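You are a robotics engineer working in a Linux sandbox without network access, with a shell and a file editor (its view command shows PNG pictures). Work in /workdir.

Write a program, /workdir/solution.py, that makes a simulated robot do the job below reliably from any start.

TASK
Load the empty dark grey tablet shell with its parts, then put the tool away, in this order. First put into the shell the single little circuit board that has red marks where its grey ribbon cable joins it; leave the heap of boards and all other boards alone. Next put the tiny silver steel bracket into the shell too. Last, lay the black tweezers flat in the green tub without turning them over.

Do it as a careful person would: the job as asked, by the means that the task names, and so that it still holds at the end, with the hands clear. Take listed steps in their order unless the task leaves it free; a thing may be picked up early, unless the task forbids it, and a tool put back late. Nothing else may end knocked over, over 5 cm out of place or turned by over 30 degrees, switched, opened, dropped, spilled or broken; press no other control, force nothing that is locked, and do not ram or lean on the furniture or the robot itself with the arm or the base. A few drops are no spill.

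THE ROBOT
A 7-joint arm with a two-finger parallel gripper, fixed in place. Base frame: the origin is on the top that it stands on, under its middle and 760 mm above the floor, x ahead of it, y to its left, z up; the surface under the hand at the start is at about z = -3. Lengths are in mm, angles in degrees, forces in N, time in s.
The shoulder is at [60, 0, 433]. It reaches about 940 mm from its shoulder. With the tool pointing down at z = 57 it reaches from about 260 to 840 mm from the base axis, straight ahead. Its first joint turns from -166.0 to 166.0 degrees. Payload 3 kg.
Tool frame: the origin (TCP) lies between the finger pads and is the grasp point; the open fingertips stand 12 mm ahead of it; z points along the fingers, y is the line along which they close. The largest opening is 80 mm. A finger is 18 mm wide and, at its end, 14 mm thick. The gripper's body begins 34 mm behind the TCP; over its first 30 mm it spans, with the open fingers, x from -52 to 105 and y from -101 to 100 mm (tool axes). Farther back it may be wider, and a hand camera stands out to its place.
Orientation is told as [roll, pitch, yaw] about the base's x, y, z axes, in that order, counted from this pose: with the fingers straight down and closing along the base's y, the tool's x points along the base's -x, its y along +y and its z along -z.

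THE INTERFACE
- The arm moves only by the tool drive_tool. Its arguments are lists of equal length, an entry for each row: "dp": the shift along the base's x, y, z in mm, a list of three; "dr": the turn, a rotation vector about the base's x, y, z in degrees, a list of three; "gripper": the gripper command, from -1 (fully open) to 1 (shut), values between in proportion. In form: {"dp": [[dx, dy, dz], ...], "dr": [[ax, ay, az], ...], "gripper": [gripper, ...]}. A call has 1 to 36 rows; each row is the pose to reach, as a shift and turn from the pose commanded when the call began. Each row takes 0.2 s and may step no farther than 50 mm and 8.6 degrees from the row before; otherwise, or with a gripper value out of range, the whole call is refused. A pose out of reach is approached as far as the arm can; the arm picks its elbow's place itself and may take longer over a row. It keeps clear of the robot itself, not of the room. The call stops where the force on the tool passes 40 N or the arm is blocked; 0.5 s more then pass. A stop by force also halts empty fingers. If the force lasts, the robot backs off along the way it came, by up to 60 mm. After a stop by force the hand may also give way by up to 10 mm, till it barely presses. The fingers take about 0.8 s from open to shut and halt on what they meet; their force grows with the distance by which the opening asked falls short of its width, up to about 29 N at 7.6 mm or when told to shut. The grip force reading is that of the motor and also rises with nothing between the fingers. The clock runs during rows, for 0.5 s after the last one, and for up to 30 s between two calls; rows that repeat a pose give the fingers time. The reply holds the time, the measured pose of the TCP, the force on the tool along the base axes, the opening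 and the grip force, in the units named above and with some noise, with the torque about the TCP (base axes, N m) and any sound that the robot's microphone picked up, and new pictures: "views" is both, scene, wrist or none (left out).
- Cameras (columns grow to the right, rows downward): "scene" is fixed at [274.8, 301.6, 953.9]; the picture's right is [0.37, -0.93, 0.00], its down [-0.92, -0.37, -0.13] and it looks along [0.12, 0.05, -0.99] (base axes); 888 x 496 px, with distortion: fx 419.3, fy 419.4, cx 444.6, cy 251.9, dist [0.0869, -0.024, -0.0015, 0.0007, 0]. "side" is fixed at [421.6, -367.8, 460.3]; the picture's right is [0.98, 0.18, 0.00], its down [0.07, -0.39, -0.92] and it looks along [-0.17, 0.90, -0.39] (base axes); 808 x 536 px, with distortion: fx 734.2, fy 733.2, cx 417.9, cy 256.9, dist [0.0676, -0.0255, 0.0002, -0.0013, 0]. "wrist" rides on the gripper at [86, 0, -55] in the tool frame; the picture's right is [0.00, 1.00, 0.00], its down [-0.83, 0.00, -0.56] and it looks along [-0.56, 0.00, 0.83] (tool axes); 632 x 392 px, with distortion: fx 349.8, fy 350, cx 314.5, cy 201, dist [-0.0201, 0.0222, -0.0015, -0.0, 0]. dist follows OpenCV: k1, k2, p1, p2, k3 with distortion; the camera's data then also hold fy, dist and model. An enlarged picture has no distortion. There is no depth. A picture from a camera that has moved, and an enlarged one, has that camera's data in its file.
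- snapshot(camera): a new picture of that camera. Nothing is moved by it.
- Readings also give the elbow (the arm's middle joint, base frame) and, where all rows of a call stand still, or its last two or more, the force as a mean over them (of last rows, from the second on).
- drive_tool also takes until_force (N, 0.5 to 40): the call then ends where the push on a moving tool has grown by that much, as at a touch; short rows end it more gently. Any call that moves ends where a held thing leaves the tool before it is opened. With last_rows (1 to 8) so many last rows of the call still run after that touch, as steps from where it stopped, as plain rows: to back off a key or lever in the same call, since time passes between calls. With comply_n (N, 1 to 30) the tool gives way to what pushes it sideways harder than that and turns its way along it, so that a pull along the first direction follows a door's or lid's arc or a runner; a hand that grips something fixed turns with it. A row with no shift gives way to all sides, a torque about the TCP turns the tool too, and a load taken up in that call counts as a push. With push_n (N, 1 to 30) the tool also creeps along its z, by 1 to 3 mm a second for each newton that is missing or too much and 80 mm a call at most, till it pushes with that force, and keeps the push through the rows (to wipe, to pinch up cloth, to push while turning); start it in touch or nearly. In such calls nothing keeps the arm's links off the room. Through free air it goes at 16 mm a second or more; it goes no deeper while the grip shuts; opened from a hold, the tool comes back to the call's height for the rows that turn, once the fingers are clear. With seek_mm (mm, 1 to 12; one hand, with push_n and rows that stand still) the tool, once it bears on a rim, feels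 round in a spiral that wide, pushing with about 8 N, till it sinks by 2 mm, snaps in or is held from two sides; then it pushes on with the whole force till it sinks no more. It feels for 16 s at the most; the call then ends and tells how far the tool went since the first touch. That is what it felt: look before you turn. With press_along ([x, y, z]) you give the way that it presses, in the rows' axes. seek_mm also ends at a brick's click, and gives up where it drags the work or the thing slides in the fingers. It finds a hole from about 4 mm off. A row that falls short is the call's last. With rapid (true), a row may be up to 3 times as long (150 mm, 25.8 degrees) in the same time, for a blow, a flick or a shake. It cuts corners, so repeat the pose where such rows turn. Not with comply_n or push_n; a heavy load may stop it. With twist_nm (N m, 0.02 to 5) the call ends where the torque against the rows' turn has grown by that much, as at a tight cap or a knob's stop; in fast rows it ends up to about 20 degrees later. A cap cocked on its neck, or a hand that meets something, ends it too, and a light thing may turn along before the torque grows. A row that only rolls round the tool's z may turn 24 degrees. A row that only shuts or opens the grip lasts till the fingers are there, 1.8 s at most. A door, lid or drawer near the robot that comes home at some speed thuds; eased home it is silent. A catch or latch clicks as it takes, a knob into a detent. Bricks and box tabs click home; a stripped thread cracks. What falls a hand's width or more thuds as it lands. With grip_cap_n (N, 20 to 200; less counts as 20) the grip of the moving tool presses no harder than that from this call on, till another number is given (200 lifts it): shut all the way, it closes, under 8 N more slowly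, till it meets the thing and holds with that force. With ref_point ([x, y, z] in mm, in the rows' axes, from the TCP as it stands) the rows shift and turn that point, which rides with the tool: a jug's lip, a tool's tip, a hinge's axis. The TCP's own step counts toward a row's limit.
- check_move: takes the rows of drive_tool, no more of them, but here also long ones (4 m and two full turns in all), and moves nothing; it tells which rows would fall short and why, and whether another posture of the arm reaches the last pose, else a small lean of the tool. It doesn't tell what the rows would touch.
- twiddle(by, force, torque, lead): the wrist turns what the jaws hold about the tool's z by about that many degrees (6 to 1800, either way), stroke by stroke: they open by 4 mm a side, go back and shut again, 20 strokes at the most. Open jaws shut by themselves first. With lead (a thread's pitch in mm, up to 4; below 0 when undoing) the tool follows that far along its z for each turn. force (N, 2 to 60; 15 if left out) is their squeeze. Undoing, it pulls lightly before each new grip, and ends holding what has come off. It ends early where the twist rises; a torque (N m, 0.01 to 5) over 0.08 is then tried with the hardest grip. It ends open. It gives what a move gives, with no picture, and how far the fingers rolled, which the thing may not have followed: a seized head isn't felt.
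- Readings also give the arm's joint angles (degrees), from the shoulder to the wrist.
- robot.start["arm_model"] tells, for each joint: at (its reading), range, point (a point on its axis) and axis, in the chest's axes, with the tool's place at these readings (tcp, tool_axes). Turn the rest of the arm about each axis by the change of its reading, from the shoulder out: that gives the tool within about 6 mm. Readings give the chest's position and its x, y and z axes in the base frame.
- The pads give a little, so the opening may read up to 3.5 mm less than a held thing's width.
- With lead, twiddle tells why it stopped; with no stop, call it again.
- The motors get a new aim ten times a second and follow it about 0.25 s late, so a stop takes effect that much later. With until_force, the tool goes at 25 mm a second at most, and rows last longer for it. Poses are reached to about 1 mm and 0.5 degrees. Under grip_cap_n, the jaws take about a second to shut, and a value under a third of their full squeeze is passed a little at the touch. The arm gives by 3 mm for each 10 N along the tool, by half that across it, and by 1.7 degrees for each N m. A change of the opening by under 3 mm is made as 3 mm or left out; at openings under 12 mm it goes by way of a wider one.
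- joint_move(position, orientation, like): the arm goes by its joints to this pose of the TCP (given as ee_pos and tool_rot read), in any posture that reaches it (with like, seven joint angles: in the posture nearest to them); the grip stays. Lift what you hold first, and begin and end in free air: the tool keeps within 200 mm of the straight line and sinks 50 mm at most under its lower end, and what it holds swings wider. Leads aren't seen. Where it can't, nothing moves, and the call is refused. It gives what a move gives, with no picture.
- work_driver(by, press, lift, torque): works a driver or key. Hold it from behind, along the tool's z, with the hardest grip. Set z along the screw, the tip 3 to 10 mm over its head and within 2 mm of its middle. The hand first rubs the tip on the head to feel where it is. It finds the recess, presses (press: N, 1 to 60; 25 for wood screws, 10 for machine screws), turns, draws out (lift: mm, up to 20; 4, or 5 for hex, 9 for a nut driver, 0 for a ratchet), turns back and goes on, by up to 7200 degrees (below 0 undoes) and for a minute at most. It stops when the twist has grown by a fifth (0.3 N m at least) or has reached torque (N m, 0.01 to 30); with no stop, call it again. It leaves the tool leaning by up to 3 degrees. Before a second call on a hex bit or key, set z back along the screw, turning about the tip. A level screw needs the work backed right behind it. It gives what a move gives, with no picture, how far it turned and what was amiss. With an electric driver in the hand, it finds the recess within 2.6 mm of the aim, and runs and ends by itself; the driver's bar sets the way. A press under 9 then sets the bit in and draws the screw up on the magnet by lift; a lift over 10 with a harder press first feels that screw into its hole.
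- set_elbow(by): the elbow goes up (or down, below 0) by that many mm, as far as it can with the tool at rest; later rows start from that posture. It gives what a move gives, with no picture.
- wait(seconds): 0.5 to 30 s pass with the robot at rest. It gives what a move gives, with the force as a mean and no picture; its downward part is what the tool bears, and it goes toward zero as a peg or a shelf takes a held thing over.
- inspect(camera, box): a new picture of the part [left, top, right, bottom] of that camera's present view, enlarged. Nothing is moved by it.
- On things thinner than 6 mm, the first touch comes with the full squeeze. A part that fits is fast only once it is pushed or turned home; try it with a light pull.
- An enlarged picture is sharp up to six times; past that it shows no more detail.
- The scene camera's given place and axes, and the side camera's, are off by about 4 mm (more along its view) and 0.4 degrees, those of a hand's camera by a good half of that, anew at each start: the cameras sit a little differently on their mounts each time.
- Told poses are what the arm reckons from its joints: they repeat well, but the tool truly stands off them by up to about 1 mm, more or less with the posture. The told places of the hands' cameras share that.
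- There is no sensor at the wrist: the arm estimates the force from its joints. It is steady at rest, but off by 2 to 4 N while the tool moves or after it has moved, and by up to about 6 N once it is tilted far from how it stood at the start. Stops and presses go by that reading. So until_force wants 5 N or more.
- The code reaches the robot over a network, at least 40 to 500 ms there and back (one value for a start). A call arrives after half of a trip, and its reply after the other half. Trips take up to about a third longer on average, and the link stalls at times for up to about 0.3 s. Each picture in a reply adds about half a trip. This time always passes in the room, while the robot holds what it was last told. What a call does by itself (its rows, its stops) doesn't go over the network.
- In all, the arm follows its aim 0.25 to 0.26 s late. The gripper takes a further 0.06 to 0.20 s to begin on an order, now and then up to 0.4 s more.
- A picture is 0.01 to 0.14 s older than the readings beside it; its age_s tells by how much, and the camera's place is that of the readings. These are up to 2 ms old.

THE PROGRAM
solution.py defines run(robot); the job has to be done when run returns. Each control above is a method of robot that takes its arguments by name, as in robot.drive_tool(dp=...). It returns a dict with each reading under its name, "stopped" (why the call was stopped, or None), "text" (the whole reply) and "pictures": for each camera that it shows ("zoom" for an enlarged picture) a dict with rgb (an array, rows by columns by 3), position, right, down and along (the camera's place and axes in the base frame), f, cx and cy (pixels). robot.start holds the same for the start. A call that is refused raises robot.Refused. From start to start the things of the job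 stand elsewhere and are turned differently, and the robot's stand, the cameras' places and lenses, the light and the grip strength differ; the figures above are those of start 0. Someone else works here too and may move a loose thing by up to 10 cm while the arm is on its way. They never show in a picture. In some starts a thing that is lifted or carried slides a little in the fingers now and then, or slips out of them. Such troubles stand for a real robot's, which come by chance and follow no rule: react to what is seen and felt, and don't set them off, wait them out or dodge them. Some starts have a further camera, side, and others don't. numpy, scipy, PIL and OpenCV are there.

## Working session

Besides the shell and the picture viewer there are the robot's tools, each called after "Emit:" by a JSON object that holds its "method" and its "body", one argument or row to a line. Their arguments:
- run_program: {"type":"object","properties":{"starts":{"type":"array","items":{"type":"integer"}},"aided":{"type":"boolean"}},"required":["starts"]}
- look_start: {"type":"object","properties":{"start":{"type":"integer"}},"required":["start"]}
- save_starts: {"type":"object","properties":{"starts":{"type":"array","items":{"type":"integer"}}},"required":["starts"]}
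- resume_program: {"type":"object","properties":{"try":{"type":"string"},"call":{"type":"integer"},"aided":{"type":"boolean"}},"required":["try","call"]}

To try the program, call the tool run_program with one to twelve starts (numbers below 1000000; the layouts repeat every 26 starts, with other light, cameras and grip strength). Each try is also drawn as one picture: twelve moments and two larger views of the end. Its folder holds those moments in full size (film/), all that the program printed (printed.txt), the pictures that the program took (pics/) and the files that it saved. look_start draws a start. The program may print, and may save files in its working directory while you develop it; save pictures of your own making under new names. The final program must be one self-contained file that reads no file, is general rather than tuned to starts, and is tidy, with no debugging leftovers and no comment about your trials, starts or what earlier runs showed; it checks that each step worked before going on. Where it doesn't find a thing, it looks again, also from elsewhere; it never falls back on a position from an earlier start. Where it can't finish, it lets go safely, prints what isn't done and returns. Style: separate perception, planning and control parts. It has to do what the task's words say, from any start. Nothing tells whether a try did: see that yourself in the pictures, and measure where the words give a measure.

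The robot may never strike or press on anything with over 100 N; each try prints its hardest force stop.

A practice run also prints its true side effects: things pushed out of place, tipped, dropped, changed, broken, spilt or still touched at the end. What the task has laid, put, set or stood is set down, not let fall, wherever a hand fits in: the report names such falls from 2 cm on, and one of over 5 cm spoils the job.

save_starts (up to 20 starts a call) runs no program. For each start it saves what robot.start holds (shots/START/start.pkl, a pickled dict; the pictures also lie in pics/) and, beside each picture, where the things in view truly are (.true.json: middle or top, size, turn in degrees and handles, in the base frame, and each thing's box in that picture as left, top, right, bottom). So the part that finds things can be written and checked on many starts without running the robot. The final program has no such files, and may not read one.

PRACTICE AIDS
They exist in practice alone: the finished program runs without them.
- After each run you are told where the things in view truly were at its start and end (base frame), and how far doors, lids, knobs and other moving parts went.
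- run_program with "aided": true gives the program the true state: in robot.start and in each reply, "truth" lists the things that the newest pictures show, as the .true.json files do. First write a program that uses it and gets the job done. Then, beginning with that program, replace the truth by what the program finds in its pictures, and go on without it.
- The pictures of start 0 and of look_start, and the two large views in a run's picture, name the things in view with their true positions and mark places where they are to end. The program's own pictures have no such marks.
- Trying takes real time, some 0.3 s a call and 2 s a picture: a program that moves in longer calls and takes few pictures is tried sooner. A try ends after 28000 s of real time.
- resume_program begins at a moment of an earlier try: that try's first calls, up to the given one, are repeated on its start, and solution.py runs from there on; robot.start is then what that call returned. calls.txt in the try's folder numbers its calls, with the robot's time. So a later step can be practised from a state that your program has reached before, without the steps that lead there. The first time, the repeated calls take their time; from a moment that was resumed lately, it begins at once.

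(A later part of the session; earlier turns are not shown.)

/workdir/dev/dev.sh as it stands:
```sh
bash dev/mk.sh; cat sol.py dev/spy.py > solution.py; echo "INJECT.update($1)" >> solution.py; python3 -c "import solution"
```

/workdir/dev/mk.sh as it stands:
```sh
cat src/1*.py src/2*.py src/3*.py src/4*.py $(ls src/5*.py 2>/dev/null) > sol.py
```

```bash
cd /workdir; python3 dev/story.py 44; grep -n "haul\|PLAN\|TRUTH\|pinch.feel" runs/044_start95/printed.txt | cut -c1-180 | head -30
```

```text
044_start95 bo#6- bo#8- bo#10- bo#12- bo#14- bo#16=.72/9 bo#18=.98/1 br#22- br#24=.75/2 br#26=.71/2 br#28- w0.0@5 [the fingers missed it] {z0 t5} br#42- br#44=.75/2 br#46=.62/1 {z0 t0} br#59=.64/1 br#61=.80/0 w0.0@3 [the fingers missed it] {z0 t0} br#73=.88/2 br#75=.80/0 w25.1@0 {z3 t1} br#94=.76/2 tw#99=.90/4 tw#101- w1.1@0 {z2 t1} tw#122=1.02/2 {z3 t0} bo#126=.95/1 br#130=1.02/1 [Done]
47:   PLAN plan_transfer (0, 2) 90 5.0 [236.5 511.3  14.6] 84 -24.0 0.0 cost 8.4 bracket [236.1 507.3] yaw -6 z 0.0 s 0.71
51:   TRUTH board [ 83. 402.] yaw 69 z 3.0 s 0.00 by 5
52:   TRUTH shell [108. 432.] yaw -130 z 0 s 0.00 by 4
53:30 take.pinch.feel bracket 413.6 [237.2, 511.5, 19.0] [0, -24, 84] Fz -0.1 w 36.5 0.1 q 12 128 -24  
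54:31 take.pinch.feel bracket 415.9 [237.2, 511.8, 16.8] [0, -24, 84] Fz 1.0 w 36.5 0.1 q 12 128 -24 stopped in row 8: the force on the tool changed by as much a 
56:   TRUTH bracket [247. 508.] yaw -8 z 0.0 s 5.00 by 10
72:   PLAN plan_transfer (0, 0) 270 5.0 [245.1 507.9  12. ] 79 0.0 0.0 cost 16.2 bracket [245.1 507.9] yaw 169 z 0.0 s 0.75
73:45 take.haul.approach.travel bracket 454.5 [253.0, 506.8, 87.8] [0, 0, 169] Fz 0.7 w 79.7 0.1 q 13 124 -82  
75:47 take.haul.pinch bracket 456.6 [254.3, 505.7, 53.8] [0, 0, 166] Fz 0.5 w 17.3 0.1 q 11 121 -78  
76:48 take.haul.pinch.feel bracket 459.4 [254.9, 506.7, 15.6] [0, 0, 166] Fz 0.0 w 17.3 0.1 q 9 118 -77  
77:49 take.haul.pinch.feel bracket 461.1 [254.7, 506.8, 14.4] [0, 0, 166] Fz 1.0 w 17.3 0.4 q 9 118 -77 stopped in row 5: the force on the tool changed by as much a 
78:50 take.haul.pinch bracket 462.1 [254.7, 506.7, 14.4] [0, 0, 166] Fz 1.0 w 17.3 0.2 q 9 118 -77  
79:51 take.haul.pinch.work_fingers bracket 464.2 [254.9, 506.6, 14.5] [0, 0, 166] Fz 0.6 w 10.5 0.1 q 9 118 -77  
80:   TRUTH bracket [248. 515.] yaw -22 z 0.0 s 0.00 by 10
81:52 take.haul.haul.feel bracket 468.3 [252.5, 505.8, 15.5] [0, 0, 109] Fz -0.9 w 10.5 0.2 q 2 119 -35  
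82:53 take.haul.haul.unhand.work_fingers bracket 470.3 [252.6, 505.8, 15.4] [0, 0, 109] Fz -0.9 w 20.5 0.0 q 2 119 -35  
83:54 take.haul.haul.unhand.draw_off bracket 472.1 [253.2, 505.6, 30.0] [0, 0, 109] Fz -0.6 w 20.5 0.1 q 2 121 -35  
84:55 take.haul.haul.unhand.draw_off bracket 473.2 [252.5, 505.5, 65.5] [0, 0, 109] Fz 0.5 w 20.5 0.0 q 3 124 -35  
91:   PLAN plan_transfer (0, 0) 270 5.0 [248.4 515.6  12. ] 69 0.0 0.0 cost 0.6 bracket [248.4 515.6] yaw 159 z 0.0 s 0.64
95:63 take.pinch.feel bracket 491.6 [248.0, 514.4, 16.3] [0, 0, 68] Fz 0.5 w 35.9 0.0 q -1 118 -2  
96:64 take.pinch.feel bracket 493.9 [248.3, 515.0, 14.2] [0, 0, 68] Fz 2.2 w 35.9 0.0 q -1 118 -2 stopped in row 8: the force on the tool changed by as much a 
98:   TRUTH bracket [245. 517.] yaw -21 z 0.0 s 0.00 by 4
110:   PLAN plan_transfer (0, -4) 270 5.0 [245.9 520.7  12. ] 68 0.0 0.0 cost 22.1 bracket [244.4 517. ] yaw 158 z 0.0 s 0.88
114:77 take.pinch.feel bracket 522.5 [247.8, 521.6, 16.5] [0, 0, 68] Fz 0.1 w 36.2 0.1 q 1 117 3  
115:78 take.pinch.feel bracket 524.9 [247.9, 521.4, 12.5] [0, 0, 68] Fz 1.9 w 36.2 0.0 q 1 116 3 stopped in row 8: the force on the tool changed by as much a 
118:   PLAN plan_release (0, -4) 270 5.0 [143.5 436.8  15. ] 130 0.0 0.0 cost 2.5 bracket [146.  433.7] yaw -140 z 3.0 s 0.00
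119:   TRUTH bracket [246. 517.] yaw -22 z 10.0 s 0.00 by 0
121:   TRUTH bracket [146. 433.] yaw 40 z 38.0 s 1.00 by 135
123:   TRUTH bracket [146. 433.] yaw 40 z 8.0 s 1.00 by 0
125:   TRUTH bracket [147. 434.] yaw 40 z 3.0 s 1.00 by 1
```

```bash
cd /workdir; bash dev/dev.sh; cp -r src src_bak5
```

```text
(no output)
```

Emit:
{"method": "run_program", "body": {
  "starts": [132,133,137,141,145,148,150,151,152,153,154,155],
  "aided": true
}}

```text
start 132: the program ran to its end; ended at 226 s after 93 calls; force stops 0; side effects: none; picture: runs/045_start132/film.png
truly, at the start (base frame, mm): returned board middle [270.0, 720.0, 34.0], turned 0.0 degrees; tablet shell middle [273.0, 493.0, 5.0], turned 162.0 degrees; steel bracket middle [278.0, 682.0, 34.0], turned 70.0 degrees; tweezers middle [575.0, 506.0, 4.0], turned -67.0 degrees; green pass tub inside top [430.0, 500.0, 2.0], turned 180.0 degrees; ribbon cable middle [726.0, 177.0, 3.0], turned to -0.6 degrees (shut 0.0, open 120.0); ribbon cable middle [726.0, 223.0, 3.0], turned to -0.6 degrees (shut 0.0, open 120.0); dust brush middle [760.0, 10.0, 17.0], turned -172.0 degrees; blue test tub middle [775.0, 200.0, 18.0], turned -90.0 degrees; ribbon cable middle [792.0, 177.0, 3.0], turned to 0.6 degrees (shut 0.0, open 120.0); ribbon cable middle [792.0, 223.0, 3.0], turned to 0.6 degrees (shut 0.0, open 120.0)
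truly, at the end (base frame, mm): returned board middle [261.0, 451.0, 5.0], turned 52.0 degrees; tablet shell middle [273.0, 493.0, 5.0], turned 162.0 degrees; steel bracket middle [261.0, 518.0, 5.0], turned 51.0 degrees; tweezers middle [431.0, 498.0, 6.0], turned -90.0 degrees; green pass tub inside top [430.0, 500.0, 2.0], turned 180.0 degrees; ribbon cable middle [290.0, 487.0, 4.0], turned to 0.6 degrees (shut 0.0, open 120.0); ribbon cable middle [331.0, 539.0, 4.0], turned to -0.6 degrees (shut 0.0, open 120.0); foam sheet middle [218.0, 429.0, 0.0], its own corners [[314.0, 581.0, 1.0], [127.0, 561.0, 1.0], [121.0, 276.0, -2.0], [308.0, 297.0, -2.0]], 100% lying open; green pass tub middle [430.0, 500.0, 18.0], turned 180.0 degrees; tweezer leg middle [428.0, 500.0, 6.0], turned to -0.0 degrees (shut 0.0, open 3.0); strap snap middle [119.0, 598.0, 11.0], turned 44.0 degrees; wrist strap middle [92.0, 571.0, 11.0], its own corners [[114.0, 595.0, 1.0], [117.0, 593.0, 1.0], [116.0, 592.0, 22.0], [114.0, 595.0, 22.0]], 17% lying open; sponge middle [270.0, 700.0, 16.0]; charging board middle [17.0, 481.0, 1.0], turned 142.0 degrees; earth cord middle [103.0, 692.0, 2.0]; charging board middle [7.0, 522.0, 2.0], turned 125.0 degrees
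truly, parts that move: ribbon cable turns from 0 (shut) to 120 (open) degrees: -0.6 at the start, -0.6 to -0.6 on the way, -0.6 at the end; ribbon cable turns from 0 (shut) to 120 (open) degrees: -0.6 at the start, -0.6 to -0.6 on the way, -0.6 at the end; ribbon cable turns from 0 (shut) to 120 (open) degrees: 0.6 at the start, 0.6 to 0.6 on the way, 0.6 at the end; ribbon cable turns from 0 (shut) to 120 (open) degrees: 0.6 at the start, 0.6 to 0.6 on the way, 0.6 at the end; ribbon cable turns from 0 (shut) to 120 (open) degrees: 4.4 at the start, 4.4 to 4.5 on the way, 4.4 at the end; ribbon cable turns from 0 (shut) to 120 (open) degrees: 8.2 at the start, 8.2 to 9.2 on the way, 9.2 at the end; ribbon cable turns from 0 (shut) to 120 (open) degrees: -8.6 at the start, -8.6 to -8.6 on the way, -8.6 at the end; ribbon cable turns from 0 (shut) to 120 (open) degrees: 7.5 at the start, 7.3 to 7.5 on the way, 7.3 at the end

start 133: the program ran to its end; ended at 305 s after 130 calls; force stops 0; side effects: none; picture: runs/045_start133/film.png
truly, at the start (base frame, mm): returned board middle [670.0, -619.0, 34.0], turned -90.0 degrees; tablet shell middle [440.0, -573.0, 5.0], turned 97.0 degrees; steel bracket middle [624.0, -597.0, 34.0], turned -148.0 degrees; tweezers middle [530.0, -705.0, 4.0], turned -10.0 degrees; green pass tub inside top [450.0, -780.0, 2.0], turned 90.0 degrees; cover tray middle [610.0, -67.0, 185.0], turned -89.0 degrees; foam tray middle [606.0, -64.0, 144.0], turned 91.0 degrees; foam tray middle [600.0, -67.0, 103.0], turned 91.0 degrees; foam tray middle [596.0, -63.0, 62.0], turned 90.0 degrees; foam tray middle [588.0, -67.0, 21.0], turned 91.0 degrees; ribbon cable middle [557.0, -245.0, 5.0], turned to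 4.4 degrees (shut 0.0, open 120.0); ribbon cable middle [538.0, -248.0, 3.0], turned to 0.1 degrees (shut 0.0, open 120.0); ribbon cable middle [534.0, -263.0, 11.0], turned to -4.2 degrees (shut 0.0, open 120.0); ribbon cable middle [478.0, -260.0, 14.0], turned to -2.4 degrees (shut 0.0, open 120.0); ribbon cable middle [543.0, -268.0, 13.0], turned to 0.8 degrees (shut 0.0, open 120.0); ribbon cable middle [502.0, -262.0, 10.0], turned to 4.2 degrees (shut 0.0, open 120.0)
truly, at the end (base frame, mm): returned board middle [465.0, -552.0, 5.0], turned -143.0 degrees; tablet shell middle [443.0, -576.0, 5.0], turned 102.0 degrees; steel bracket middle [447.0, -606.0, 5.0], turned -157.0 degrees; tweezers middle [381.0, -755.0, 6.0], turned -31.0 degrees; green pass tub inside top [414.0, -759.0, 2.0], turned 90.0 degrees; ribbon cable middle [429.0, -579.0, 4.0], turned to 0.5 degrees (shut 0.0, open 120.0); ribbon cable middle [376.0, -619.0, 5.0], turned to -3.0 degrees (shut 0.0, open 120.0); foam sheet middle [379.0, -567.0, 0.0], its own corners [[532.0, -664.0, 1.0], [511.0, -477.0, 1.0], [226.0, -471.0, -2.0], [247.0, -658.0, -2.0]], 100% lying open; green pass tub middle [414.0, -759.0, 18.0], turned 90.0 degrees; tweezer leg middle [378.0, -757.0, 6.0], turned to -0.0 degrees (shut 0.0, open 3.0); strap snap middle [548.0, -468.0, 11.0], turned -46.0 degrees; wrist strap middle [522.0, -441.0, 11.0], its own corners [[546.0, -463.0, 1.0], [543.0, -466.0, 1.0], [543.0, -466.0, 22.0], [546.0, -463.0, 22.0]], 17% lying open; sponge middle [636.0, -589.0, 16.0]; charging board middle [431.0, -367.0, 1.0], turned 52.0 degrees; charging board middle [427.0, -344.0, 13.0], turned 38.0 degrees; charging board middle [472.0, -357.0, 2.0], turned 35.0 degrees
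truly, parts that move: ribbon cable turns from 0 (shut) to 120 (open) degrees: 4.4 at the start, 4.4 to 4.4 on the way, 4.4 at the end; ribbon cable turns from 0 (shut) to 120 (open) degrees: 0.1 at the start, 0.1 to 0.1 on the way, 0.1 at the end; ribbon cable turns from 0 (shut) to 120 (open) degrees: -4.2 at the start, -4.2 to -4.2 on the way, -4.2 at the end; ribbon cable turns from 0 (shut) to 120 (open) degrees: -2.4 at the start, -2.4 to -2.4 on the way, -2.4 at the end; ribbon cable turns from 0 (shut) to 120 (open) degrees: 0.8 at the start, 0.8 to 0.8 on the way, 0.8 at the end; ribbon cable turns from 0 (shut) to 120 (open) degrees: 4.2 at the start, 4.2 to 4.2 on the way, 4.2 at the end; ribbon cable turns from 0 (shut) to 120 (open) degrees: 4.4 at the start, 4.4 to 4.4 on the way, 4.4 at the end; ribbon cable turns from 0 (shut) to 120 (open) degrees: 8.2 at the start, 8.2 to 8.7 on the way, 8.7 at the end

start 137: the program ran to its end; ended at 211 s after 88 calls; force stops 0; side effects: none; picture: runs/045_start137/film.png
truly, at the start (base frame, mm): returned board middle [170.0, 720.0, 34.0], turned 0.0 degrees; tablet shell middle [173.0, 486.0, 5.0], turned -2.0 degrees; steel bracket middle [151.0, 685.0, 34.0], turned -14.0 degrees; tweezers middle [480.0, 513.0, 4.0], turned 162.0 degrees; green pass tub inside top [330.0, 500.0, 2.0], turned 180.0 degrees; foam sheet middle [118.0, 429.0, 0.0], its own corners [[214.0, 582.0, 1.0], [27.0, 561.0, 1.0], [21.0, 276.0, -2.0], [208.0, 297.0, -2.0]], 100% lying open; green pass tub middle [330.0, 500.0, 18.0], turned 180.0 degrees; tweezer leg middle [482.0, 515.0, 4.0], turned to -0.0 degrees (shut 0.0, open 3.0); strap snap middle [19.0, 598.0, 11.0], turned 44.0 degrees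; wrist strap middle [-8.0, 572.0, 11.0], its own corners [[14.0, 595.0, 1.0], [17.0, 593.0, 1.0], [16.0, 593.0, 22.0], [14.0, 595.0, 22.0]], 17% lying open; sponge middle [170.0, 700.0, 16.0]; ribbon cable middle [216.0, 720.0, 31.0], turned to 4.4 degrees (shut 0.0, open 120.0); ribbon cable middle [281.0, 720.0, 21.0], turned to 8.2 degrees (shut 0.0, open 120.0); charging board middle [-83.0, 481.0, 1.0], turned 142.0 degrees
truly, at the end (base frame, mm): returned board middle [154.0, 513.0, 5.0], turned -62.0 degrees; tablet shell middle [173.0, 486.0, 5.0], turned -2.0 degrees; steel bracket middle [152.0, 451.0, 5.0], turned -52.0 degrees; tweezers middle [328.0, 499.0, 6.0], turned 90.0 degrees; green pass tub inside top [330.0, 500.0, 2.0], turned 180.0 degrees; ribbon cable middle [176.0, 472.0, 4.0], turned to 0.6 degrees (shut 0.0, open 120.0); foam sheet middle [118.0, 429.0, 0.0], its own corners [[214.0, 582.0, 1.0], [27.0, 561.0, 1.0], [21.0, 276.0, -2.0], [208.0, 297.0, -2.0]], 100% lying open; ribbon cable middle [207.0, 414.0, 4.0], turned to -0.6 degrees (shut 0.0, open 120.0); green pass tub middle [330.0, 500.0, 18.0], turned 180.0 degrees; tweezer leg middle [331.0, 498.0, 6.0], turned to -0.0 degrees (shut 0.0, open 3.0); wrist strap middle [-8.0, 572.0, 11.0], its own corners [[14.0, 595.0, 1.0], [17.0, 593.0, 1.0], [16.0, 593.0, 22.0], [14.0, 595.0, 22.0]], 17% lying open; strap snap middle [19.0, 598.0, 11.0], turned 44.0 degrees; charging board middle [-83.0, 481.0, 1.0], turned 142.0 degrees; charging board middle [-105.0, 477.0, 13.0], turned 128.0 degrees; sponge middle [170.0, 699.0, 16.0]; charging board middle [-103.0, 493.0, 5.0], turned 132.0 degrees
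truly, parts that move: tweezer leg turns from 0 (shut) to 3 (open) degrees: -0 at the start, -0 to 2.8 on the way, -0 at the end; ribbon cable turns from 0 (shut) to 120 (open) degrees: 4.4 at the start, 4.2 to 4.4 on the way, 4.2 at the end; ribbon cable turns from 0 (shut) to 120 (open) degrees: 8.2 at the start, 8.2 to 9 on the way, 9 at the end; ribbon cable turns from 0 (shut) to 120 (open) degrees: -8.6 at the start, -8.6 to -8.6 on the way, -8.6 at the end; ribbon cable turns from 0 (shut) to 120 (open) degrees: 8.8 at the start, 8.8 to 8.8 on the way, 8.8 at the end; ribbon cable turns from 0 (shut) to 120 (open) degrees: 4.1 at the start, 4.1 to 4.1 on the way, 4.1 at the end; ribbon cable turns from 0 (shut) to 120 (open) degrees: 9.1 at the start, 9.1 to 9.1 on the way, 9.1 at the end; ribbon cable turns from 0 (shut) to 120 (open) degrees: 4 at the start, 4 to 4 on the way, 4 at the end

start 141: the program ran to its end; ended at 269 s after 104 calls; force stops 0; side effects: none; picture: runs/045_start141/film.png
truly, at the start (base frame, mm): returned board middle [-20.0, -730.0, 34.0], turned 90.0 degrees; tablet shell middle [215.0, -763.0, 5.0], turned 92.0 degrees; steel bracket middle [17.0, -731.0, 34.0], turned 49.0 degrees; tweezers middle [174.0, -370.0, 4.0], turned 85.0 degrees; green pass tub inside top [200.0, -570.0, 2.0], turned -90.0 degrees; emergency stop middle [231.0, -285.0, 86.0], slid to 0.0 (shut 0.0, open 6.0); tweezer leg middle [177.0, -372.0, 4.0], turned to -0.0 degrees (shut 0.0, open 3.0); green pass tub middle [200.0, -570.0, 18.0], turned -90.0 degrees; belt speed dial middle [289.0, -215.0, 65.0], turned to 0.0 degrees (shut 0.0, open 90.0); belt stop button middle [225.0, -203.0, 62.0], slid to -0.0 (shut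 0.0, open 4.0); belt start button middle [225.0, -153.0, 62.0], slid to -0.0 (shut 0.0, open 4.0); screw shaker middle [-10.0, -365.0, 15.0], turned -70.0 degrees; belt mains switch middle [289.0, -153.0, 65.0], turned to 90.0 degrees (shut 0.0, open 90.0); ribbon cable middle [-20.0, -619.0, 21.0], turned to 8.2 degrees (shut 0.0, open 120.0); ribbon cable middle [-20.0, -684.0, 31.0], turned to 4.4 degrees (shut 0.0, open 120.0); foam sheet middle [271.0, -783.0, 0.0], its own corners [[118.0, -686.0, 1.0], [139.0, -873.0, 1.0], [424.0, -879.0, -2.0], [403.0, -692.0, -2.0]], 100% lying open
truly, at the end (base frame, mm): returned board middle [179.0, -759.0, 5.0], turned -18.0 degrees; tablet shell middle [215.0, -762.0, 5.0], turned 93.0 degrees; steel bracket middle [241.0, -735.0, 5.0], turned 14.0 degrees; tweezers middle [199.0, -570.0, 6.0], turned -180.0 degrees; green pass tub inside top [200.0, -570.0, 2.0], turned -90.0 degrees; ribbon cable middle [223.0, -773.0, 4.0], turned to 0.6 degrees (shut 0.0, open 120.0); foam sheet middle [271.0, -783.0, 0.0], its own corners [[118.0, -686.0, 1.0], [139.0, -873.0, 1.0], [424.0, -879.0, -2.0], [403.0, -692.0, -2.0]], 100% lying open; ribbon cable middle [286.0, -793.0, 4.0], turned to -0.6 degrees (shut 0.0, open 120.0); green pass tub middle [200.0, -570.0, 18.0], turned -90.0 degrees; tweezer leg middle [201.0, -567.0, 6.0], turned to -0.0 degrees (shut 0.0, open 3.0); strap snap middle [102.0, -881.0, 11.0], turned 134.0 degrees; wrist strap middle [128.0, -909.0, 11.0], its own corners [[105.0, -886.0, 1.0], [107.0, -884.0, 1.0], [107.0, -884.0, 22.0], [105.0, -887.0, 22.0]], 17% lying open; sponge middle [0.0, -730.0, 16.0]; charging board middle [219.0, -983.0, 1.0], turned -128.0 degrees; charging board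 middle [223.0, -1005.0, 13.0], turned -142.0 degrees; charging board middle [178.0, -993.0, 2.0], turned -145.0 degrees
truly, parts that move: emergency stop slides from 0 (shut) to 6 (open) mm: 0 at the start, 0 to 0 on the way, 0 at the end; tweezer leg turns from 0 (shut) to 3 (open) degrees: -0 at the start, -0 to 2.8 on the way, -0 at the end; belt speed dial turns from 0 (shut) to 90 (open) degrees: 0 at the start, 0 to 0 on the way, 0 at the end; belt stop button slides from 0 (shut) to 4 (open) mm: -0 at the start, -0 to -0 on the way, -0 at the end; belt start button slides from 0 (shut) to 4 (open) mm: -0 at the start, -0 to -0 on the way, -0 at the end; belt mains switch turns from 0 (shut) to 90 (open) degrees: 90 at the start, 90 to 90 on the way, 90 at the end; ribbon cable turns from 0 (shut) to 120 (open) degrees: 8.2 at the start, 8.2 to 9.2 on the way, 9.2 at the end; ribbon cable turns from 0 (shut) to 120 (open) degrees: 4.4 at the start, 4.4 to 4.9 on the way, 4.9 at the end

start 145: the program ran to its end; ended at 230 s after 91 calls; force stops 0; side effects: none; picture: runs/045_start145/film.png
truly, at the start (base frame, mm): returned board middle [270.0, 720.0, 34.0], turned 0.0 degrees; tablet shell middle [256.0, 495.0, 5.0], turned 19.0 degrees; steel bracket middle [246.0, 702.0, 34.0], turned -90.0 degrees; tweezers middle [632.0, 568.0, 4.0], turned 8.0 degrees; green pass tub inside top [430.0, 500.0, 2.0], turned -180.0 degrees; ribbon cable middle [726.0, 177.0, 3.0], turned to -0.6 degrees (shut 0.0, open 120.0); ribbon cable middle [726.0, 223.0, 3.0], turned to -0.6 degrees (shut 0.0, open 120.0); dust brush middle [760.0, 10.0, 17.0], turned -172.0 degrees; blue test tub middle [775.0, 200.0, 18.0], turned -90.0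 degrees; ribbon cable middle [792.0, 177.0, 3.0], turned to 0.6 degrees (shut 0.0, open 120.0)
truly, at the end (base frame, mm): returned board middle [243.0, 534.0, 5.0], turned -51.0 degrees; tablet shell middle [256.0, 495.0, 5.0], turned 19.0 degrees; steel bracket middle [245.0, 460.0, 5.0], turned -70.0 degrees; tweezers middle [430.0, 497.0, 6.0], turned -90.0 degrees; green pass tub inside top [430.0, 500.0, 2.0], turned 180.0 degrees; foam sheet middle [217.0, 429.0, 0.0], its own corners [[314.0, 582.0, 1.0], [127.0, 561.0, 1.0], [121.0, 276.0, -2.0], [308.0, 297.0, -2.0]], 100% lying open; ribbon cable middle [272.0, 498.0, 4.0], turned to 0.6 degrees (shut 0.0, open 120.0); ribbon cable middle [313.0, 447.0, 4.0], turned to -0.6 degrees (shut 0.0, open 120.0); wrist strap middle [91.0, 572.0, 11.0], its own corners [[114.0, 595.0, 1.0], [116.0, 593.0, 1.0], [116.0, 593.0, 22.0], [113.0, 595.0, 22.0]], 17% lying open; strap snap middle [119.0, 598.0, 11.0], turned 44.0 degrees; green pass tub middle [430.0, 500.0, 18.0], turned 180.0 degrees; tweezer leg middle [427.0, 499.0, 6.0], turned to -0.0 degrees (shut 0.0, open 3.0); charging board middle [17.0, 481.0, 1.0], turned 142.0 degrees; charging board middle [-5.0, 477.0, 13.0], turned 128.0 degrees; charging board middle [7.0, 522.0, 2.0], turned 125.0 degrees; charging board middle [-4.0, 493.0, 5.0], turned 132.0 degrees
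truly, parts that move: ribbon cable turns from 0 (shut) to 120 (open) degrees: -0.6 at the start, -0.6 to -0.6 on the way, -0.6 at the end; ribbon cable turns from 0 (shut) to 120 (open) degrees: -0.6 at the start, -0.6 to -0.6 on the way, -0.6 at the end; ribbon cable turns from 0 (shut) to 120 (open) degrees: 0.6 at the start, 0.6 to 0.6 on the way, 0.6 at the end; ribbon cable turns from 0 (shut) to 120 (open) degrees: 4.4 at the start, 4.4 to 4.4 on the way, 4.4 at the end; ribbon cable turns from 0 (shut) to 120 (open) degrees: 8.2 at the start, 8.2 to 9 on the way, 9 at the end; ribbon cable turns from 0 (shut) to 120 (open) degrees: -8.6 at the start, -8.6 to -8.6 on the way, -8.6 at the end; ribbon cable turns from 0 (shut) to 120 (open) degrees: 3.7 at the start, 3.2 to 3.7 on the way, 3.2 at the end; ribbon cable turns from 0 (shut) to 120 (open) degrees: 9.2 at the start, 9.2 to 9.2 on the way, 9.2 at the end

start 148: the program ran to its end; ended at 216 s after 90 calls; force stops 0; side effects: none; picture: runs/045_start148/film.png
truly, at the start (base frame, mm): returned board middle [417.0, 601.0, 34.0], turned -45.0 degrees; tablet shell middle [251.0, 458.0, 5.0], turned 156.0 degrees; steel bracket middle [387.0, 567.0, 34.0], turned 25.0 degrees; tweezers middle [576.0, 501.0, 4.0], turned -14.0 degrees; green pass tub inside top [375.0, 332.0, 2.0], turned 135.0 degrees; belt tray middle [-131.0, 460.0, 4.0], turned 135.0 degrees; charging board middle [-10.0, 608.0, 3.0], turned 67.0 degrees; charging board middle [8.0, 624.0, 10.0], turned 71.0 degrees; charging board middle [26.0, 611.0, 3.0], turned 81.0 degrees; face-down charging board middle [-6.0, 634.0, 5.0], turned 64.0 degrees; face-down charging board middle [-38.0, 636.0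, 2.0], turned 52.0 degrees; charging board middle [51.0, 624.0, 13.0], turned 83.0 degrees; face-down charging board middle [-34.0, 657.0, 8.0], turned 45.0 degrees; charging board middle [23.0, 636.0, 5.0], turned 77.0 degrees; charging board middle [43.0, 644.0, 15.0], turned 75.0 degrees; charging board middle [14.0, 659.0, 14.0], turned 61.0 degrees
truly, at the end (base frame, mm): returned board middle [243.0, 491.0, 5.0], turned -84.0 degrees; tablet shell middle [251.0, 458.0, 5.0], turned 156.0 degrees; steel bracket middle [210.0, 435.0, 5.0], turned 76.0 degrees; tweezers middle [376.0, 334.0, 6.0], turned 45.0 degrees; green pass tub inside top [375.0, 332.0, 2.0], turned 135.0 degrees; foam sheet middle [174.0, 432.0, 0.0], its own corners [[351.0, 472.0, 1.0], [203.0, 590.0, 1.0], [-2.0, 393.0, -2.0], [145.0, 275.0, -2.0]], 100% lying open; ribbon cable middle [247.0, 445.0, 4.0], turned to 0.6 degrees (shut 0.0, open 120.0); ribbon cable middle [254.0, 379.0, 5.0], turned to -3.1 degrees (shut 0.0, open 120.0); wrist strap middle [186.0, 622.0, 11.0], its own corners [[219.0, 624.0, 1.0], [218.0, 620.0, 1.0], [218.0, 620.0, 22.0], [218.0, 624.0, 22.0]], 17% lying open; strap snap middle [224.0, 622.0, 11.0], turned -1.0 degrees; green pass tub middle [375.0, 332.0, 18.0], turned 135.0 degrees; tweezer leg middle [377.0, 331.0, 6.0], turned to -0.0 degrees (shut 0.0, open 3.0); charging board middle [69.0, 611.0, 1.0], turned 97.0 degrees; charging board middle [51.0, 624.0, 13.0], turned 83.0 degrees; charging board middle [63.0, 634.0, 5.0], turned 87.0 degrees; charging board middle [91.0, 647.0, 2.0], turned 80.0 degrees
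truly, parts that move: ribbon cable turns from 0 (shut) to 120 (open) degrees: 4.4 at the start, 4.4 to 4.4 on the way, 4.4 at the end; ribbon cable turns from 0 (shut) to 120 (open) degrees: 8.2 at the start, 8.2 to 8.8 on the way, 8.8 at the end; tweezer leg turns from 0 (shut) to 3 (open) degrees: -0 at the start, -0 to 2.8 on the way, -0 at the end; ribbon cable turns from 0 (shut) to 120 (open) degrees: -8.6 at the start, -8.6 to -8.6 on the way, -8.6 at the end; ribbon cable turns from 0 (shut) to 120 (open) degrees: 6.8 at the start, 6.8 to 6.8 on the way, 6.8 at the end; ribbon cable turns from 0 (shut) to 120 (open) degrees: 9 at the start, 9 to 9 on the way, 9 at the end; ribbon cable turns from 0 (shut) to 120 (open) degrees: 5.9 at the start, 5.9 to 5.9 on the way, 5.9 at the end; ribbon cable turns from 0 (shut) to 120 (open) degrees: 9.3 at the start, 9.3 to 9.3 on the way, 9.3 at the end

start 150: the program ran to its end; ended at 272 s after 107 calls; force stops 0; side effects: none; picture: runs/045_start150/film.png
truly, at the start (base frame, mm): returned board middle [700.0, 318.0, 34.0], turned -45.0 degrees; tablet shell middle [457.0, 145.0, 6.0], turned 137.0 degrees; steel bracket middle [661.0, 279.0, 34.0], turned 135.0 degrees; tweezers middle [877.0, 195.0, 4.0], turned -100.0 degrees; green pass tub inside top [658.0, 49.0, 2.0], turned 135.0 degrees; green pass tub middle [658.0, 49.0, 18.0], turned 135.0 degrees; foam sheet middle [457.0, 149.0, 0.0], its own corners [[633.0, 189.0, 1.0], [486.0, 307.0, 1.0], [281.0, 110.0, -2.0], [428.0, -8.0, -2.0]], 100% lying open; ribbon cable middle [732.0, 286.0, 31.0], turned to 4.4 degrees (shut 0.0, open 120.0); sponge middle [686.0, 304.0, 16.0]; ribbon cable middle [778.0, 240.0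, 21.0], turned to 8.2 degrees (shut 0.0, open 120.0); strap snap middle [506.0, 339.0, 11.0], turned -1.0 degrees; wrist strap middle [469.0, 339.0, 11.0], its own corners [[501.0, 341.0, 1.0], [501.0, 337.0, 1.0], [501.0, 337.0, 22.0], [501.0, 341.0, 22.0]], 17% lying open; emergency stop middle [837.0, -174.0, 86.0], slid to 0.0 (shut 0.0, open 6.0); charging board middle [352.0, 328.0, 1.0], turned 97.0 degrees; tweezer leg middle [875.0, 197.0, 4.0], turned to -0.0 degrees (shut 0.0, open 3.0); charging board middle [333.0, 341.0, 13.0], turned 83.0 degrees
truly, at the end (base frame, mm): returned board middle [486.0, 175.0, 5.0], turned -114.0 degrees; tablet shell middle [457.0, 145.0, 5.0], turned 137.0 degrees; steel bracket middle [428.0, 142.0, 5.0], turned 76.0 degrees; tweezers middle [657.0, 48.0, 6.0], turned -135.0 degrees; green pass tub inside top [658.0, 49.0, 2.0], turned 135.0 degrees; ribbon cable middle [467.0, 133.0, 4.0], turned to 0.6 degrees (shut 0.0, open 120.0); ribbon cable middle [440.0, 73.0, 5.0], turned to -2.8 degrees (shut 0.0, open 120.0); foam sheet middle [457.0, 149.0, 0.0], its own corners [[633.0, 189.0, 1.0], [486.0, 307.0, 1.0], [281.0, 110.0, -2.0], [428.0, -8.0, -2.0]], 100% lying open; wrist strap middle [469.0, 339.0, 11.0], its own corners [[501.0, 341.0, 1.0], [501.0, 337.0, 1.0], [501.0, 337.0, 22.0], [501.0, 341.0, 22.0]], 17% lying open; charging board middle [352.0, 328.0, 1.0], turned 97.0 degrees; charging board middle [333.0, 341.0, 13.0], turned 83.0 degrees; strap snap middle [506.0, 339.0, 11.0], turned -1.0 degrees; charging board middle [309.0, 328.0, 3.0], turned 81.0 degrees; charging board middle [346.0, 351.0, 5.0], turned 87.0 degrees; charging board middle [326.0, 361.0, 15.0], turned 75.0 degrees;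 charging board middle [374.0, 364.0, 2.0], turned 80.0 degrees
truly, parts that move: ribbon cable turns from 0 (shut) to 120 (open) degrees: 4.4 at the start, 3.8 to 4.4 on the way, 3.8 at the end; ribbon cable turns from 0 (shut) to 120 (open) degrees: 8.2 at the start, 8.2 to 8.8 on the way, 8.8 at the end; emergency stop slides from 0 (shut) to 6 (open) mm: 0 at the start, 0 to 0 on the way, 0 at the end; tweezer leg turns from 0 (shut) to 3 (open) degrees: -0 at the start, -0 to 2.8 on the way, -0 at the end; belt speed dial turns from 0 (shut) to 90 (open) degrees: 0 at the start, 0 to 0 on the way, 0 at the end; belt stop button slides from 0 (shut) to 4 (open) mm: -0 at the start, -0 to -0 on the way, -0 at the end; ribbon cable turns from 0 (shut) to 120 (open) degrees: -0.6 at the start, -0.6 to -0.6 on the way, -0.6 at the end; ribbon cable turns from 0 (shut) to 120 (open) degrees: -8.6 at the start, -8.6 to -8.6 on the way, -8.6 at the end

start 151: the program ran to its end; ended at 190 s after 89 calls; force stops 0; side effects: none; picture: runs/045_start151/film.png
truly, at the start (base frame, mm): returned board middle [417.0, 601.0, 34.0], turned -45.0 degrees; tablet shell middle [219.0, 467.0, 5.0], turned -49.0 degrees; steel bracket middle [372.0, 590.0, 34.0], turned -5.0 degrees; tweezers middle [536.0, 434.0, 4.0], turned 60.0 degrees; green pass tub inside top [375.0, 332.0, 2.0], turned 135.0 degrees; belt tray middle [-131.0, 460.0, 4.0], turned 135.0 degrees; charging board middle [-10.0, 608.0, 3.0], turned 67.0 degrees; charging board middle [8.0, 624.0, 10.0], turned 71.0 degrees; charging board middle [26.0, 611.0, 3.0], turned 81.0 degrees; charging board middle [51.0, 624.0, 13.0], turned 83.0 degrees; face-down charging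 board middle [-6.0, 634.0, 5.0], turned 64.0 degrees; face-down charging board middle [-38.0, 636.0, 2.0], turned 52.0 degrees; charging board middle [43.0, 644.0, 15.0], turned 75.0 degrees; charging board middle [23.0, 636.0, 5.0], turned 77.0 degrees; charging board middle [69.0, 611.0, 1.0], turned 97.0 degrees; face-down charging board middle [-34.0, 657.0, 8.0], turned 45.0 degrees
truly, at the end (base frame, mm): returned board middle [186.0, 442.0, 5.0], turned 21.0 degrees; tablet shell middle [219.0, 467.0, 5.0], turned -49.0 degrees; steel bracket middle [221.0, 498.0, 5.0], turned 13.0 degrees; tweezers middle [374.0, 333.0, 6.0], turned 45.0 degrees; green pass tub inside top [375.0, 332.0, 2.0], turned 135.0 degrees; ribbon cable middle [229.0, 458.0, 4.0], turned to 0.6 degrees (shut 0.0, open 120.0); ribbon cable middle [291.0, 482.0, 5.0], turned to -2.7 degrees (shut 0.0, open 120.0); foam sheet middle [174.0, 432.0, 0.0], its own corners [[351.0, 472.0, 1.0], [203.0, 590.0, 1.0], [-2.0, 393.0, -2.0], [145.0, 275.0, -2.0]], 100% lying open; strap snap middle [224.0, 622.0, 11.0], turned -1.0 degrees; wrist strap middle [186.0, 622.0, 11.0], its own corners [[219.0, 624.0, 1.0], [218.0, 620.0, 1.0], [218.0, 620.0, 22.0], [218.0, 624.0, 22.0]], 17% lying open; charging board middle [69.0, 611.0, 1.0], turned 97.0 degrees; sponge middle [401.0, 589.0, 16.0]; charging board middle [91.0, 647.0, 2.0], turned 80.0 degrees; charging board middle [51.0, 624.0, 13.0], turned 83.0 degrees; charging board middle [85.0, 667.0, 17.0], turned 88.0 degrees; charging board middle [63.0, 634.0, 5.0], turned 87.0 degrees
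truly, parts that move: ribbon cable turns from 0 (shut) to 120 (open) degrees: 4.4 at the start, 4.4 to 4.4 on the way, 4.4 at the end; ribbon cable turns from 0 (shut) to 120 (open) degrees: 4.4 at the start, 4.4 to 4.4 on the way, 4.4 at the end; ribbon cable turns from 0 (shut) to 120 (open) degrees: 8.2 at the start, 8.2 to 8.8 on the way, 8.8 at the end; tweezer leg turns from 0 (shut) to 3 (open) degrees: -0 at the start, -0 to 2.8 on the way, -0 at the end; ribbon cable turns from 0 (shut) to 120 (open) degrees: 3.9 at the start, 3.9 to 4.1 on the way, 4.1 at the end; ribbon cable turns from 0 (shut) to 120 (open) degrees: 9 at the start, 9 to 9 on the way, 9 at the end; ribbon cable turns from 0 (shut) to 120 (open) degrees: 13.9 at the start, 13.9 to 13.9 on the way, 13.9 at the end; ribbon cable turns from 0 (shut) to 120 (open) degrees: 5.7 at the start, 5.7 to 5.7 on the way, 5.7 at the end

start 152: the program ran to its end; ended at 217 s after 91 calls; force stops 0; side effects: none; picture: runs/045_start152/film.png
truly, at the start (base frame, mm): returned board middle [270.0, 720.0, 34.0], turned 0.0 degrees; tablet shell middle [272.0, 493.0, 5.0], turned 169.0 degrees; steel bracket middle [256.0, 679.0, 34.0], turned 72.0 degrees; tweezers middle [615.0, 543.0, 4.0], turned -145.0 degrees; green pass tub inside top [430.0, 500.0, 2.0], turned 180.0 degrees; ribbon cable middle [726.0, 177.0, 3.0], turned to -0.6 degrees (shut 0.0, open 120.0); ribbon cable middle [726.0, 223.0, 3.0], turned to -0.6 degrees (shut 0.0, open 120.0); blue test tub middle [775.0, 200.0, 18.0], turned -90.0 degrees; dust brush middle [760.0, 10.0, 17.0], turned -172.0 degrees; ribbon cable middle [792.0, 177.0, 3.0], turned to 0.6 degrees (shut 0.0, open 120.0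); ribbon cable middle [792.0, 223.0, 3.0], turned to 0.6 degrees (shut 0.0, open 120.0); emergency stop middle [715.0, 469.0, 86.0], slid to 0.0 (shut 0.0, open 6.0); green pass tub middle [430.0, 500.0, 18.0], turned 180.0 degrees
truly, at the end (base frame, mm): returned board middle [249.0, 469.0, 5.0], turned 50.0 degrees; tablet shell middle [272.0, 493.0, 5.0], turned 169.0 degrees; steel bracket middle [306.0, 471.0, 5.0], turned 78.0 degrees; tweezers middle [432.0, 499.0, 6.0], turned -90.0 degrees; green pass tub inside top [430.0, 500.0, 2.0], turned 180.0 degrees; ribbon cable middle [278.0, 504.0, 4.0], turned to 0.6 degrees (shut 0.0, open 120.0); foam sheet middle [218.0, 429.0, 0.0], its own corners [[314.0, 581.0, 1.0], [127.0, 561.0, 1.0], [121.0, 276.0, -2.0], [308.0, 297.0, -2.0]], 100% lying open; ribbon cable middle [321.0, 555.0, 6.0], turned to -4.1 degrees (shut 0.0, open 120.0); green pass tub middle [430.0, 500.0, 18.0], turned 180.0 degrees; tweezer leg middle [429.0, 500.0, 6.0], turned to -0.0 degrees (shut 0.0, open 3.0); strap snap middle [119.0, 598.0, 11.0], turned 44.0 degrees; wrist strap middle [92.0, 571.0, 11.0], its own corners [[114.0, 595.0, 1.0], [117.0, 593.0, 1.0], [116.0, 592.0, 22.0], [114.0, 595.0, 22.0]], 17% lying open; sponge middle [270.0, 699.0, 16.0]; charging board middle [17.0, 481.0, 1.0], turned 142.0 degrees; charging board middle [-5.0, 477.0, 13.0], turned 128.0 degrees; charging board middle [7.0, 522.0, 2.0], turned 125.0 degrees
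truly, parts that move: ribbon cable turns from 0 (shut) to 120 (open) degrees: -0.6 at the start, -0.6 to -0.6 on the way, -0.6 at the end; ribbon cable turns from 0 (shut) to 120 (open) degrees: -0.6 at the start, -0.6 to -0.6 on the way, -0.6 at the end; ribbon cable turns from 0 (shut) to 120 (open) degrees: 0.6 at the start, 0.6 to 0.6 on the way, 0.6 at the end; ribbon cable turns from 0 (shut) to 120 (open) degrees: 0.6 at the start, 0.6 to 0.6 on the way, 0.6 at the end; emergency stop slides from 0 (shut) to 6 (open) mm: 0 at the start, 0 to 0 on the way, 0 at the end; ribbon cable turns from 0 (shut) to 120 (open) degrees: 4.4 at the start, 4.4 to 4.4 on the way, 4.4 at the end; ribbon cable turns from 0 (shut) to 120 (open) degrees: 8.1 at the start, 8.1 to 9 on the way, 9 at the end; ribbon cable turns from 0 (shut) to 120 (open) degrees: -8.6 at the start, -8.6 to -8.6 on the way, -8.6 at the end

start 153: the program ran to its end; ended at 221 s after 87 calls; force stops 0; side effects: none; picture: runs/045_start153/film.png
truly, at the start (base frame, mm): returned board middle [-20.0, -730.0, 34.0], turned 90.0 degrees; tablet shell middle [209.0, -796.0, 5.0], turned 77.0 degrees; steel bracket middle [35.0, -730.0, 34.0], turned -90.0 degrees; tweezers middle [42.0, -676.0, 4.0], turned 179.0 degrees; green pass tub inside top [200.0, -570.0, 2.0], turned -90.0 degrees; emergency stop middle [231.0, -285.0, 86.0], slid to 0.0 (shut 0.0, open 6.0); belt speed dial middle [289.0, -215.0, 65.0], turned to 0.0 degrees (shut 0.0, open 90.0); belt stop button middle [225.0, -203.0, 62.0], slid to -0.0 (shut 0.0, open 4.0); belt mains switch middle [289.0, -153.0, 65.0], turned to 90.0 degrees (shut 0.0, open 90.0); ribbon cable middle [477.0, -274.0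, 3.0], turned to -0.6 degrees (shut 0.0, open 120.0); belt start button middle [225.0, -153.0, 62.0], slid to -0.0 (shut 0.0, open 4.0); blue test tub middle [500.0, -225.0, 18.0], turned 0.0 degrees; ribbon cable middle [523.0, -274.0, 3.0], turned to -0.6 degrees (shut 0.0, open 120.0); ribbon cable middle [477.0, -208.0, 3.0], turned to 0.6 degrees (shut 0.0, open 120.0); ribbon cable middle [523.0, -208.0, 3.0], turned to 0.6 degrees (shut 0.0, open 120.0); charging board middle [477.0, -162.0, 4.0], turned -90.0 degrees
truly, at the end (base frame, mm): returned board middle [188.0, -772.0, 5.0], turned -43.0 degrees; tablet shell middle [209.0, -796.0, 5.0], turned 77.0 degrees; steel bracket middle [254.0, -764.0, 5.0], turned -15.0 degrees; tweezers middle [198.0, -571.0, 6.0], turned -180.0 degrees; green pass tub inside top [200.0, -570.0, 2.0], turned -90.0 degrees; foam sheet middle [271.0, -783.0, 0.0], its own corners [[118.0, -686.0, 1.0], [139.0, -873.0, 1.0], [424.0, -879.0, -2.0], [403.0, -692.0, -2.0]], 100% lying open; ribbon cable middle [221.0, -803.0, 4.0], turned to 0.6 degrees (shut 0.0, open 120.0); ribbon cable middle [270.0, -848.0, 6.0], turned to -4.1 degrees (shut 0.0, open 120.0); green pass tub middle [200.0, -570.0, 18.0], turned -90.0 degrees; tweezer leg middle [200.0, -568.0, 6.0], turned to -0.0 degrees (shut 0.0, open 3.0); strap snap middle [102.0, -881.0, 11.0], turned 134.0 degrees; wrist strap middle [128.0, -909.0, 11.0], its own corners [[104.0, -886.0, 1.0], [107.0, -884.0, 1.0], [107.0, -884.0, 22.0], [104.0, -887.0, 22.0]], 17% lying open; sponge middle [0.0, -731.0, 16.0]; charging board middle [219.0, -983.0, 1.0], turned -128.0 degrees; charging board middle [223.0, -1006.0, 13.0], turned -142.0 degrees; charging board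 middle [178.0, -993.0, 2.0], turned -145.0 degrees
truly, parts that move: emergency stop slides from 0 (shut) to 6 (open) mm: 0 at the start, 0 to 0 on the way, 0 at the end; belt speed dial turns from 0 (shut) to 90 (open) degrees: 0 at the start, 0 to 0 on the way, 0 at the end; belt stop button slides from 0 (shut) to 4 (open) mm: -0 at the start, -0 to -0 on the way, -0 at the end; belt mains switch turns from 0 (shut) to 90 (open) degrees: 90 at the start, 90 to 90 on the way, 90 at the end; ribbon cable turns from 0 (shut) to 120 (open) degrees: -0.6 at the start, -0.6 to -0.6 on the way, -0.6 at the end; belt start button slides from 0 (shut) to 4 (open) mm: -0 at the start, -0 to -0 on the way, -0 at the end; ribbon cable turns from 0 (shut) to 120 (open) degrees: -0.6 at the start, -0.6 to -0.6 on the way, -0.6 at the end; ribbon cable turns from 0 (shut) to 120 (open) degrees: 0.6 at the start, 0.6 to 0.6 on the way, 0.6 at the end

start 154: the program ran to its end; ended at 270 s after 104 calls; force stops 0; side effects: none; picture: runs/045_start154/film.png
truly, at the start (base frame, mm): returned board middle [270.0, 720.0, 34.0], turned 0.0 degrees; tablet shell middle [276.0, 498.0, 5.0], turned 11.0 degrees; steel bracket middle [270.0, 665.0, 34.0], turned 180.0 degrees; tweezers middle [424.0, 760.0, 4.0], turned 135.0 degrees; green pass tub inside top [430.0, 500.0, 2.0], turned -180.0 degrees; wrist strap middle [91.0, 572.0, 11.0], its own corners [[114.0, 595.0, 1.0], [116.0, 593.0, 1.0], [116.0, 593.0, 22.0], [113.0, 595.0, 22.0]], 17% lying open; foam sheet middle [217.0, 429.0, 0.0], its own corners [[314.0, 582.0, 1.0], [127.0, 561.0, 1.0], [121.0, 276.0, -2.0], [308.0, 297.0, -2.0]], 100% lying open; charging board middle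 [-5.0, 477.0, 13.0], turned 128.0 degrees; charging board middle [17.0, 481.0, 1.0], turned 142.0 degrees; strap snap middle [119.0, 598.0, 11.0], turned 44.0 degrees; charging board middle [-20.0, 506.0, 19.0], turned 126.0 degrees; charging board middle [-4.0, 493.0, 5.0], turned 132.0 degrees; charging board middle [-12.0, 531.0, 17.0], turned 133.0 degrees; charging board middle [-25.0, 486.0, 15.0], turned 120.0 degrees; charging board middle [-16.0, 499.0, 11.0], turned 122.0 degrees; charging board middle [7.0, 522.0, 2.0], turned 125.0 degrees
truly, at the end (base frame, mm): returned board middle [262.0, 538.0, 5.0], turned -60.0 degrees; tablet shell middle [276.0, 498.0, 5.0], turned 11.0 degrees; steel bracket middle [262.0, 465.0, 5.0], turned 121.0 degrees; tweezers middle [428.0, 498.0, 6.0], turned 90.0 degrees; green pass tub inside top [430.0, 500.0, 2.0], turned 180.0 degrees; ribbon cable middle [318.0, 441.0, 6.0], turned to -4.5 degrees (shut 0.0, open 120.0); ribbon cable middle [285.0, 498.0, 4.0], turned to 0.6 degrees (shut 0.0, open 120.0); foam sheet middle [217.0, 429.0, 0.0], its own corners [[314.0, 582.0, 1.0], [127.0, 561.0, 1.0], [121.0, 276.0, -2.0], [308.0, 297.0, -2.0]], 100% lying open; green pass tub middle [430.0, 500.0, 18.0], turned 180.0 degrees; tweezer leg middle [431.0, 496.0, 6.0], turned to -0.0 degrees (shut 0.0, open 3.0); strap snap middle [119.0, 598.0, 11.0], turned 44.0 degrees; wrist strap middle [91.0, 572.0, 11.0], its own corners [[114.0, 595.0, 1.0], [116.0, 593.0, 1.0], [116.0, 593.0, 22.0], [113.0, 595.0, 22.0]], 17% lying open; sponge middle [270.0, 700.0, 16.0]; charging board middle [17.0, 481.0, 1.0], turned 142.0 degrees; charging board middle [-5.0, 477.0, 13.0], turned 128.0 degrees; charging board middle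 [7.0, 522.0, 2.0], turned 125.0 degrees
truly, parts that move: ribbon cable turns from 0 (shut) to 120 (open) degrees: 4.4 at the start, 4 to 4.5 on the way, 4 at the end; ribbon cable turns from 0 (shut) to 120 (open) degrees: 8.2 at the start, 8.2 to 8.8 on the way, 8.8 at the end; tweezer leg turns from 0 (shut) to 3 (open) degrees: -0 at the start, -0 to 2.8 on the way, -0 at the end; ribbon cable turns from 0 (shut) to 120 (open) degrees: -8.6 at the start, -8.6 to -8.6 on the way, -8.6 at the end; ribbon cable turns from 0 (shut) to 120 (open) degrees: 8.9 at the start, 8.9 to 8.9 on the way, 8.9 at the end; ribbon cable turns from 0 (shut) to 120 (open) degrees: 3.3 at the start, 3.3 to 3.3 on the way, 3.3 at the end; ribbon cable turns from 0 (shut) to 120 (open) degrees: 9.2 at the start, 9.2 to 9.2 on the way, 9.2 at the end; ribbon cable turns from 0 (shut) to 120 (open) degrees: 13.5 at the start, 13.5 to 13.5 on the way, 13.5 at the end

start 155: the program ran to its end; ended at 223 s after 86 calls; force stops 0; side effects: steel bracket was let fall 4 cm into its place; picture: runs/045_start155/film.png
truly, at the start (base frame, mm): returned board middle [-20.0, -780.0, 34.0], turned 90.0 degrees; tablet shell middle [203.0, -820.0, 5.0], turned -103.0 degrees; steel bracket middle [35.0, -780.0, 34.0], turned -90.0 degrees; tweezers middle [79.0, -708.0, 4.0], turned -97.0 degrees; green pass tub inside top [200.0, -620.0, 2.0], turned -90.0 degrees; screw shaker middle [-10.0, -415.0, 15.0], turned -70.0 degrees
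truly, at the end (base frame, mm): returned board middle [175.0, -793.0, 5.0], turned -44.0 degrees; tablet shell middle [203.0, -820.0, 5.0], turned -103.0 degrees; steel bracket middle [232.0, -790.0, 3.0], turned -5.0 degrees; tweezers middle [199.0, -617.0, 6.0], turned 0.0 degrees; green pass tub inside top [200.0, -620.0, 2.0], turned -90.0 degrees; ribbon cable middle [208.0, -825.0, 4.0], turned to 0.6 degrees (shut 0.0, open 120.0); foam sheet middle [271.0, -833.0, 0.0], its own corners [[118.0, -736.0, 1.0], [139.0, -923.0, 1.0], [424.0, -929.0, -2.0], [403.0, -742.0, -2.0]], 100% lying open; ribbon cable middle [256.0, -871.0, 5.0], turned to -2.6 degrees (shut 0.0, open 120.0); green pass tub middle [200.0, -620.0, 18.0], turned -90.0 degrees; tweezer leg middle [197.0, -620.0, 6.0], turned to -0.0 degrees (shut 0.0, open 3.0); strap snap middle [102.0, -931.0, 11.0], turned 134.0 degrees; wrist strap middle [128.0, -959.0, 11.0], its own corners [[104.0, -936.0, 1.0], [107.0, -934.0, 1.0], [107.0, -934.0, 22.0], [104.0, -937.0, 22.0]], 17% lying open; sponge middle [0.0, -780.0, 16.0]; charging board middle [219.0, -1033.0, 1.0], turned -128.0 degrees; charging board middle [178.0, -1043.0, 2.0], turned -145.0 degrees; earth cord middle [7.0, -947.0, 2.0]
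truly, parts that move: tweezer leg turns from 0 (shut) to 3 (open) degrees: -0 at the start, -0 to 2.8 on the way, -0 at the end; ribbon cable turns from 0 (shut) to 120 (open) degrees: 4.4 at the start, 4.4 to 4.4 on the way, 4.4 at the end; ribbon cable turns from 0 (shut) to 120 (open) degrees: 8.2 at the start, 8.2 to 9 on the way, 9 at the end; ribbon cable turns from 0 (shut) to 120 (open) degrees: -8.6 at the start, -8.6 to -8.6 on the way, -8.6 at the end; ribbon cable turns from 0 (shut) to 120 (open) degrees: 3.8 at the start, 3.8 to 3.8 on the way, 3.8 at the end; ribbon cable turns from 0 (shut) to 120 (open) degrees: 8.9 at the start, 8.9 to 8.9 on the way, 8.9 at the end; ribbon cable turns from 0 (shut) to 120 (open) degrees: 3.9 at the start, 3.9 to 3.9 on the way, 3.9 at the end; ribbon cable turns from 0 (shut) to 120 (open) degrees: 14.3 at the start, 14.3 to 14.3 on the way, 14.3 at the end
```

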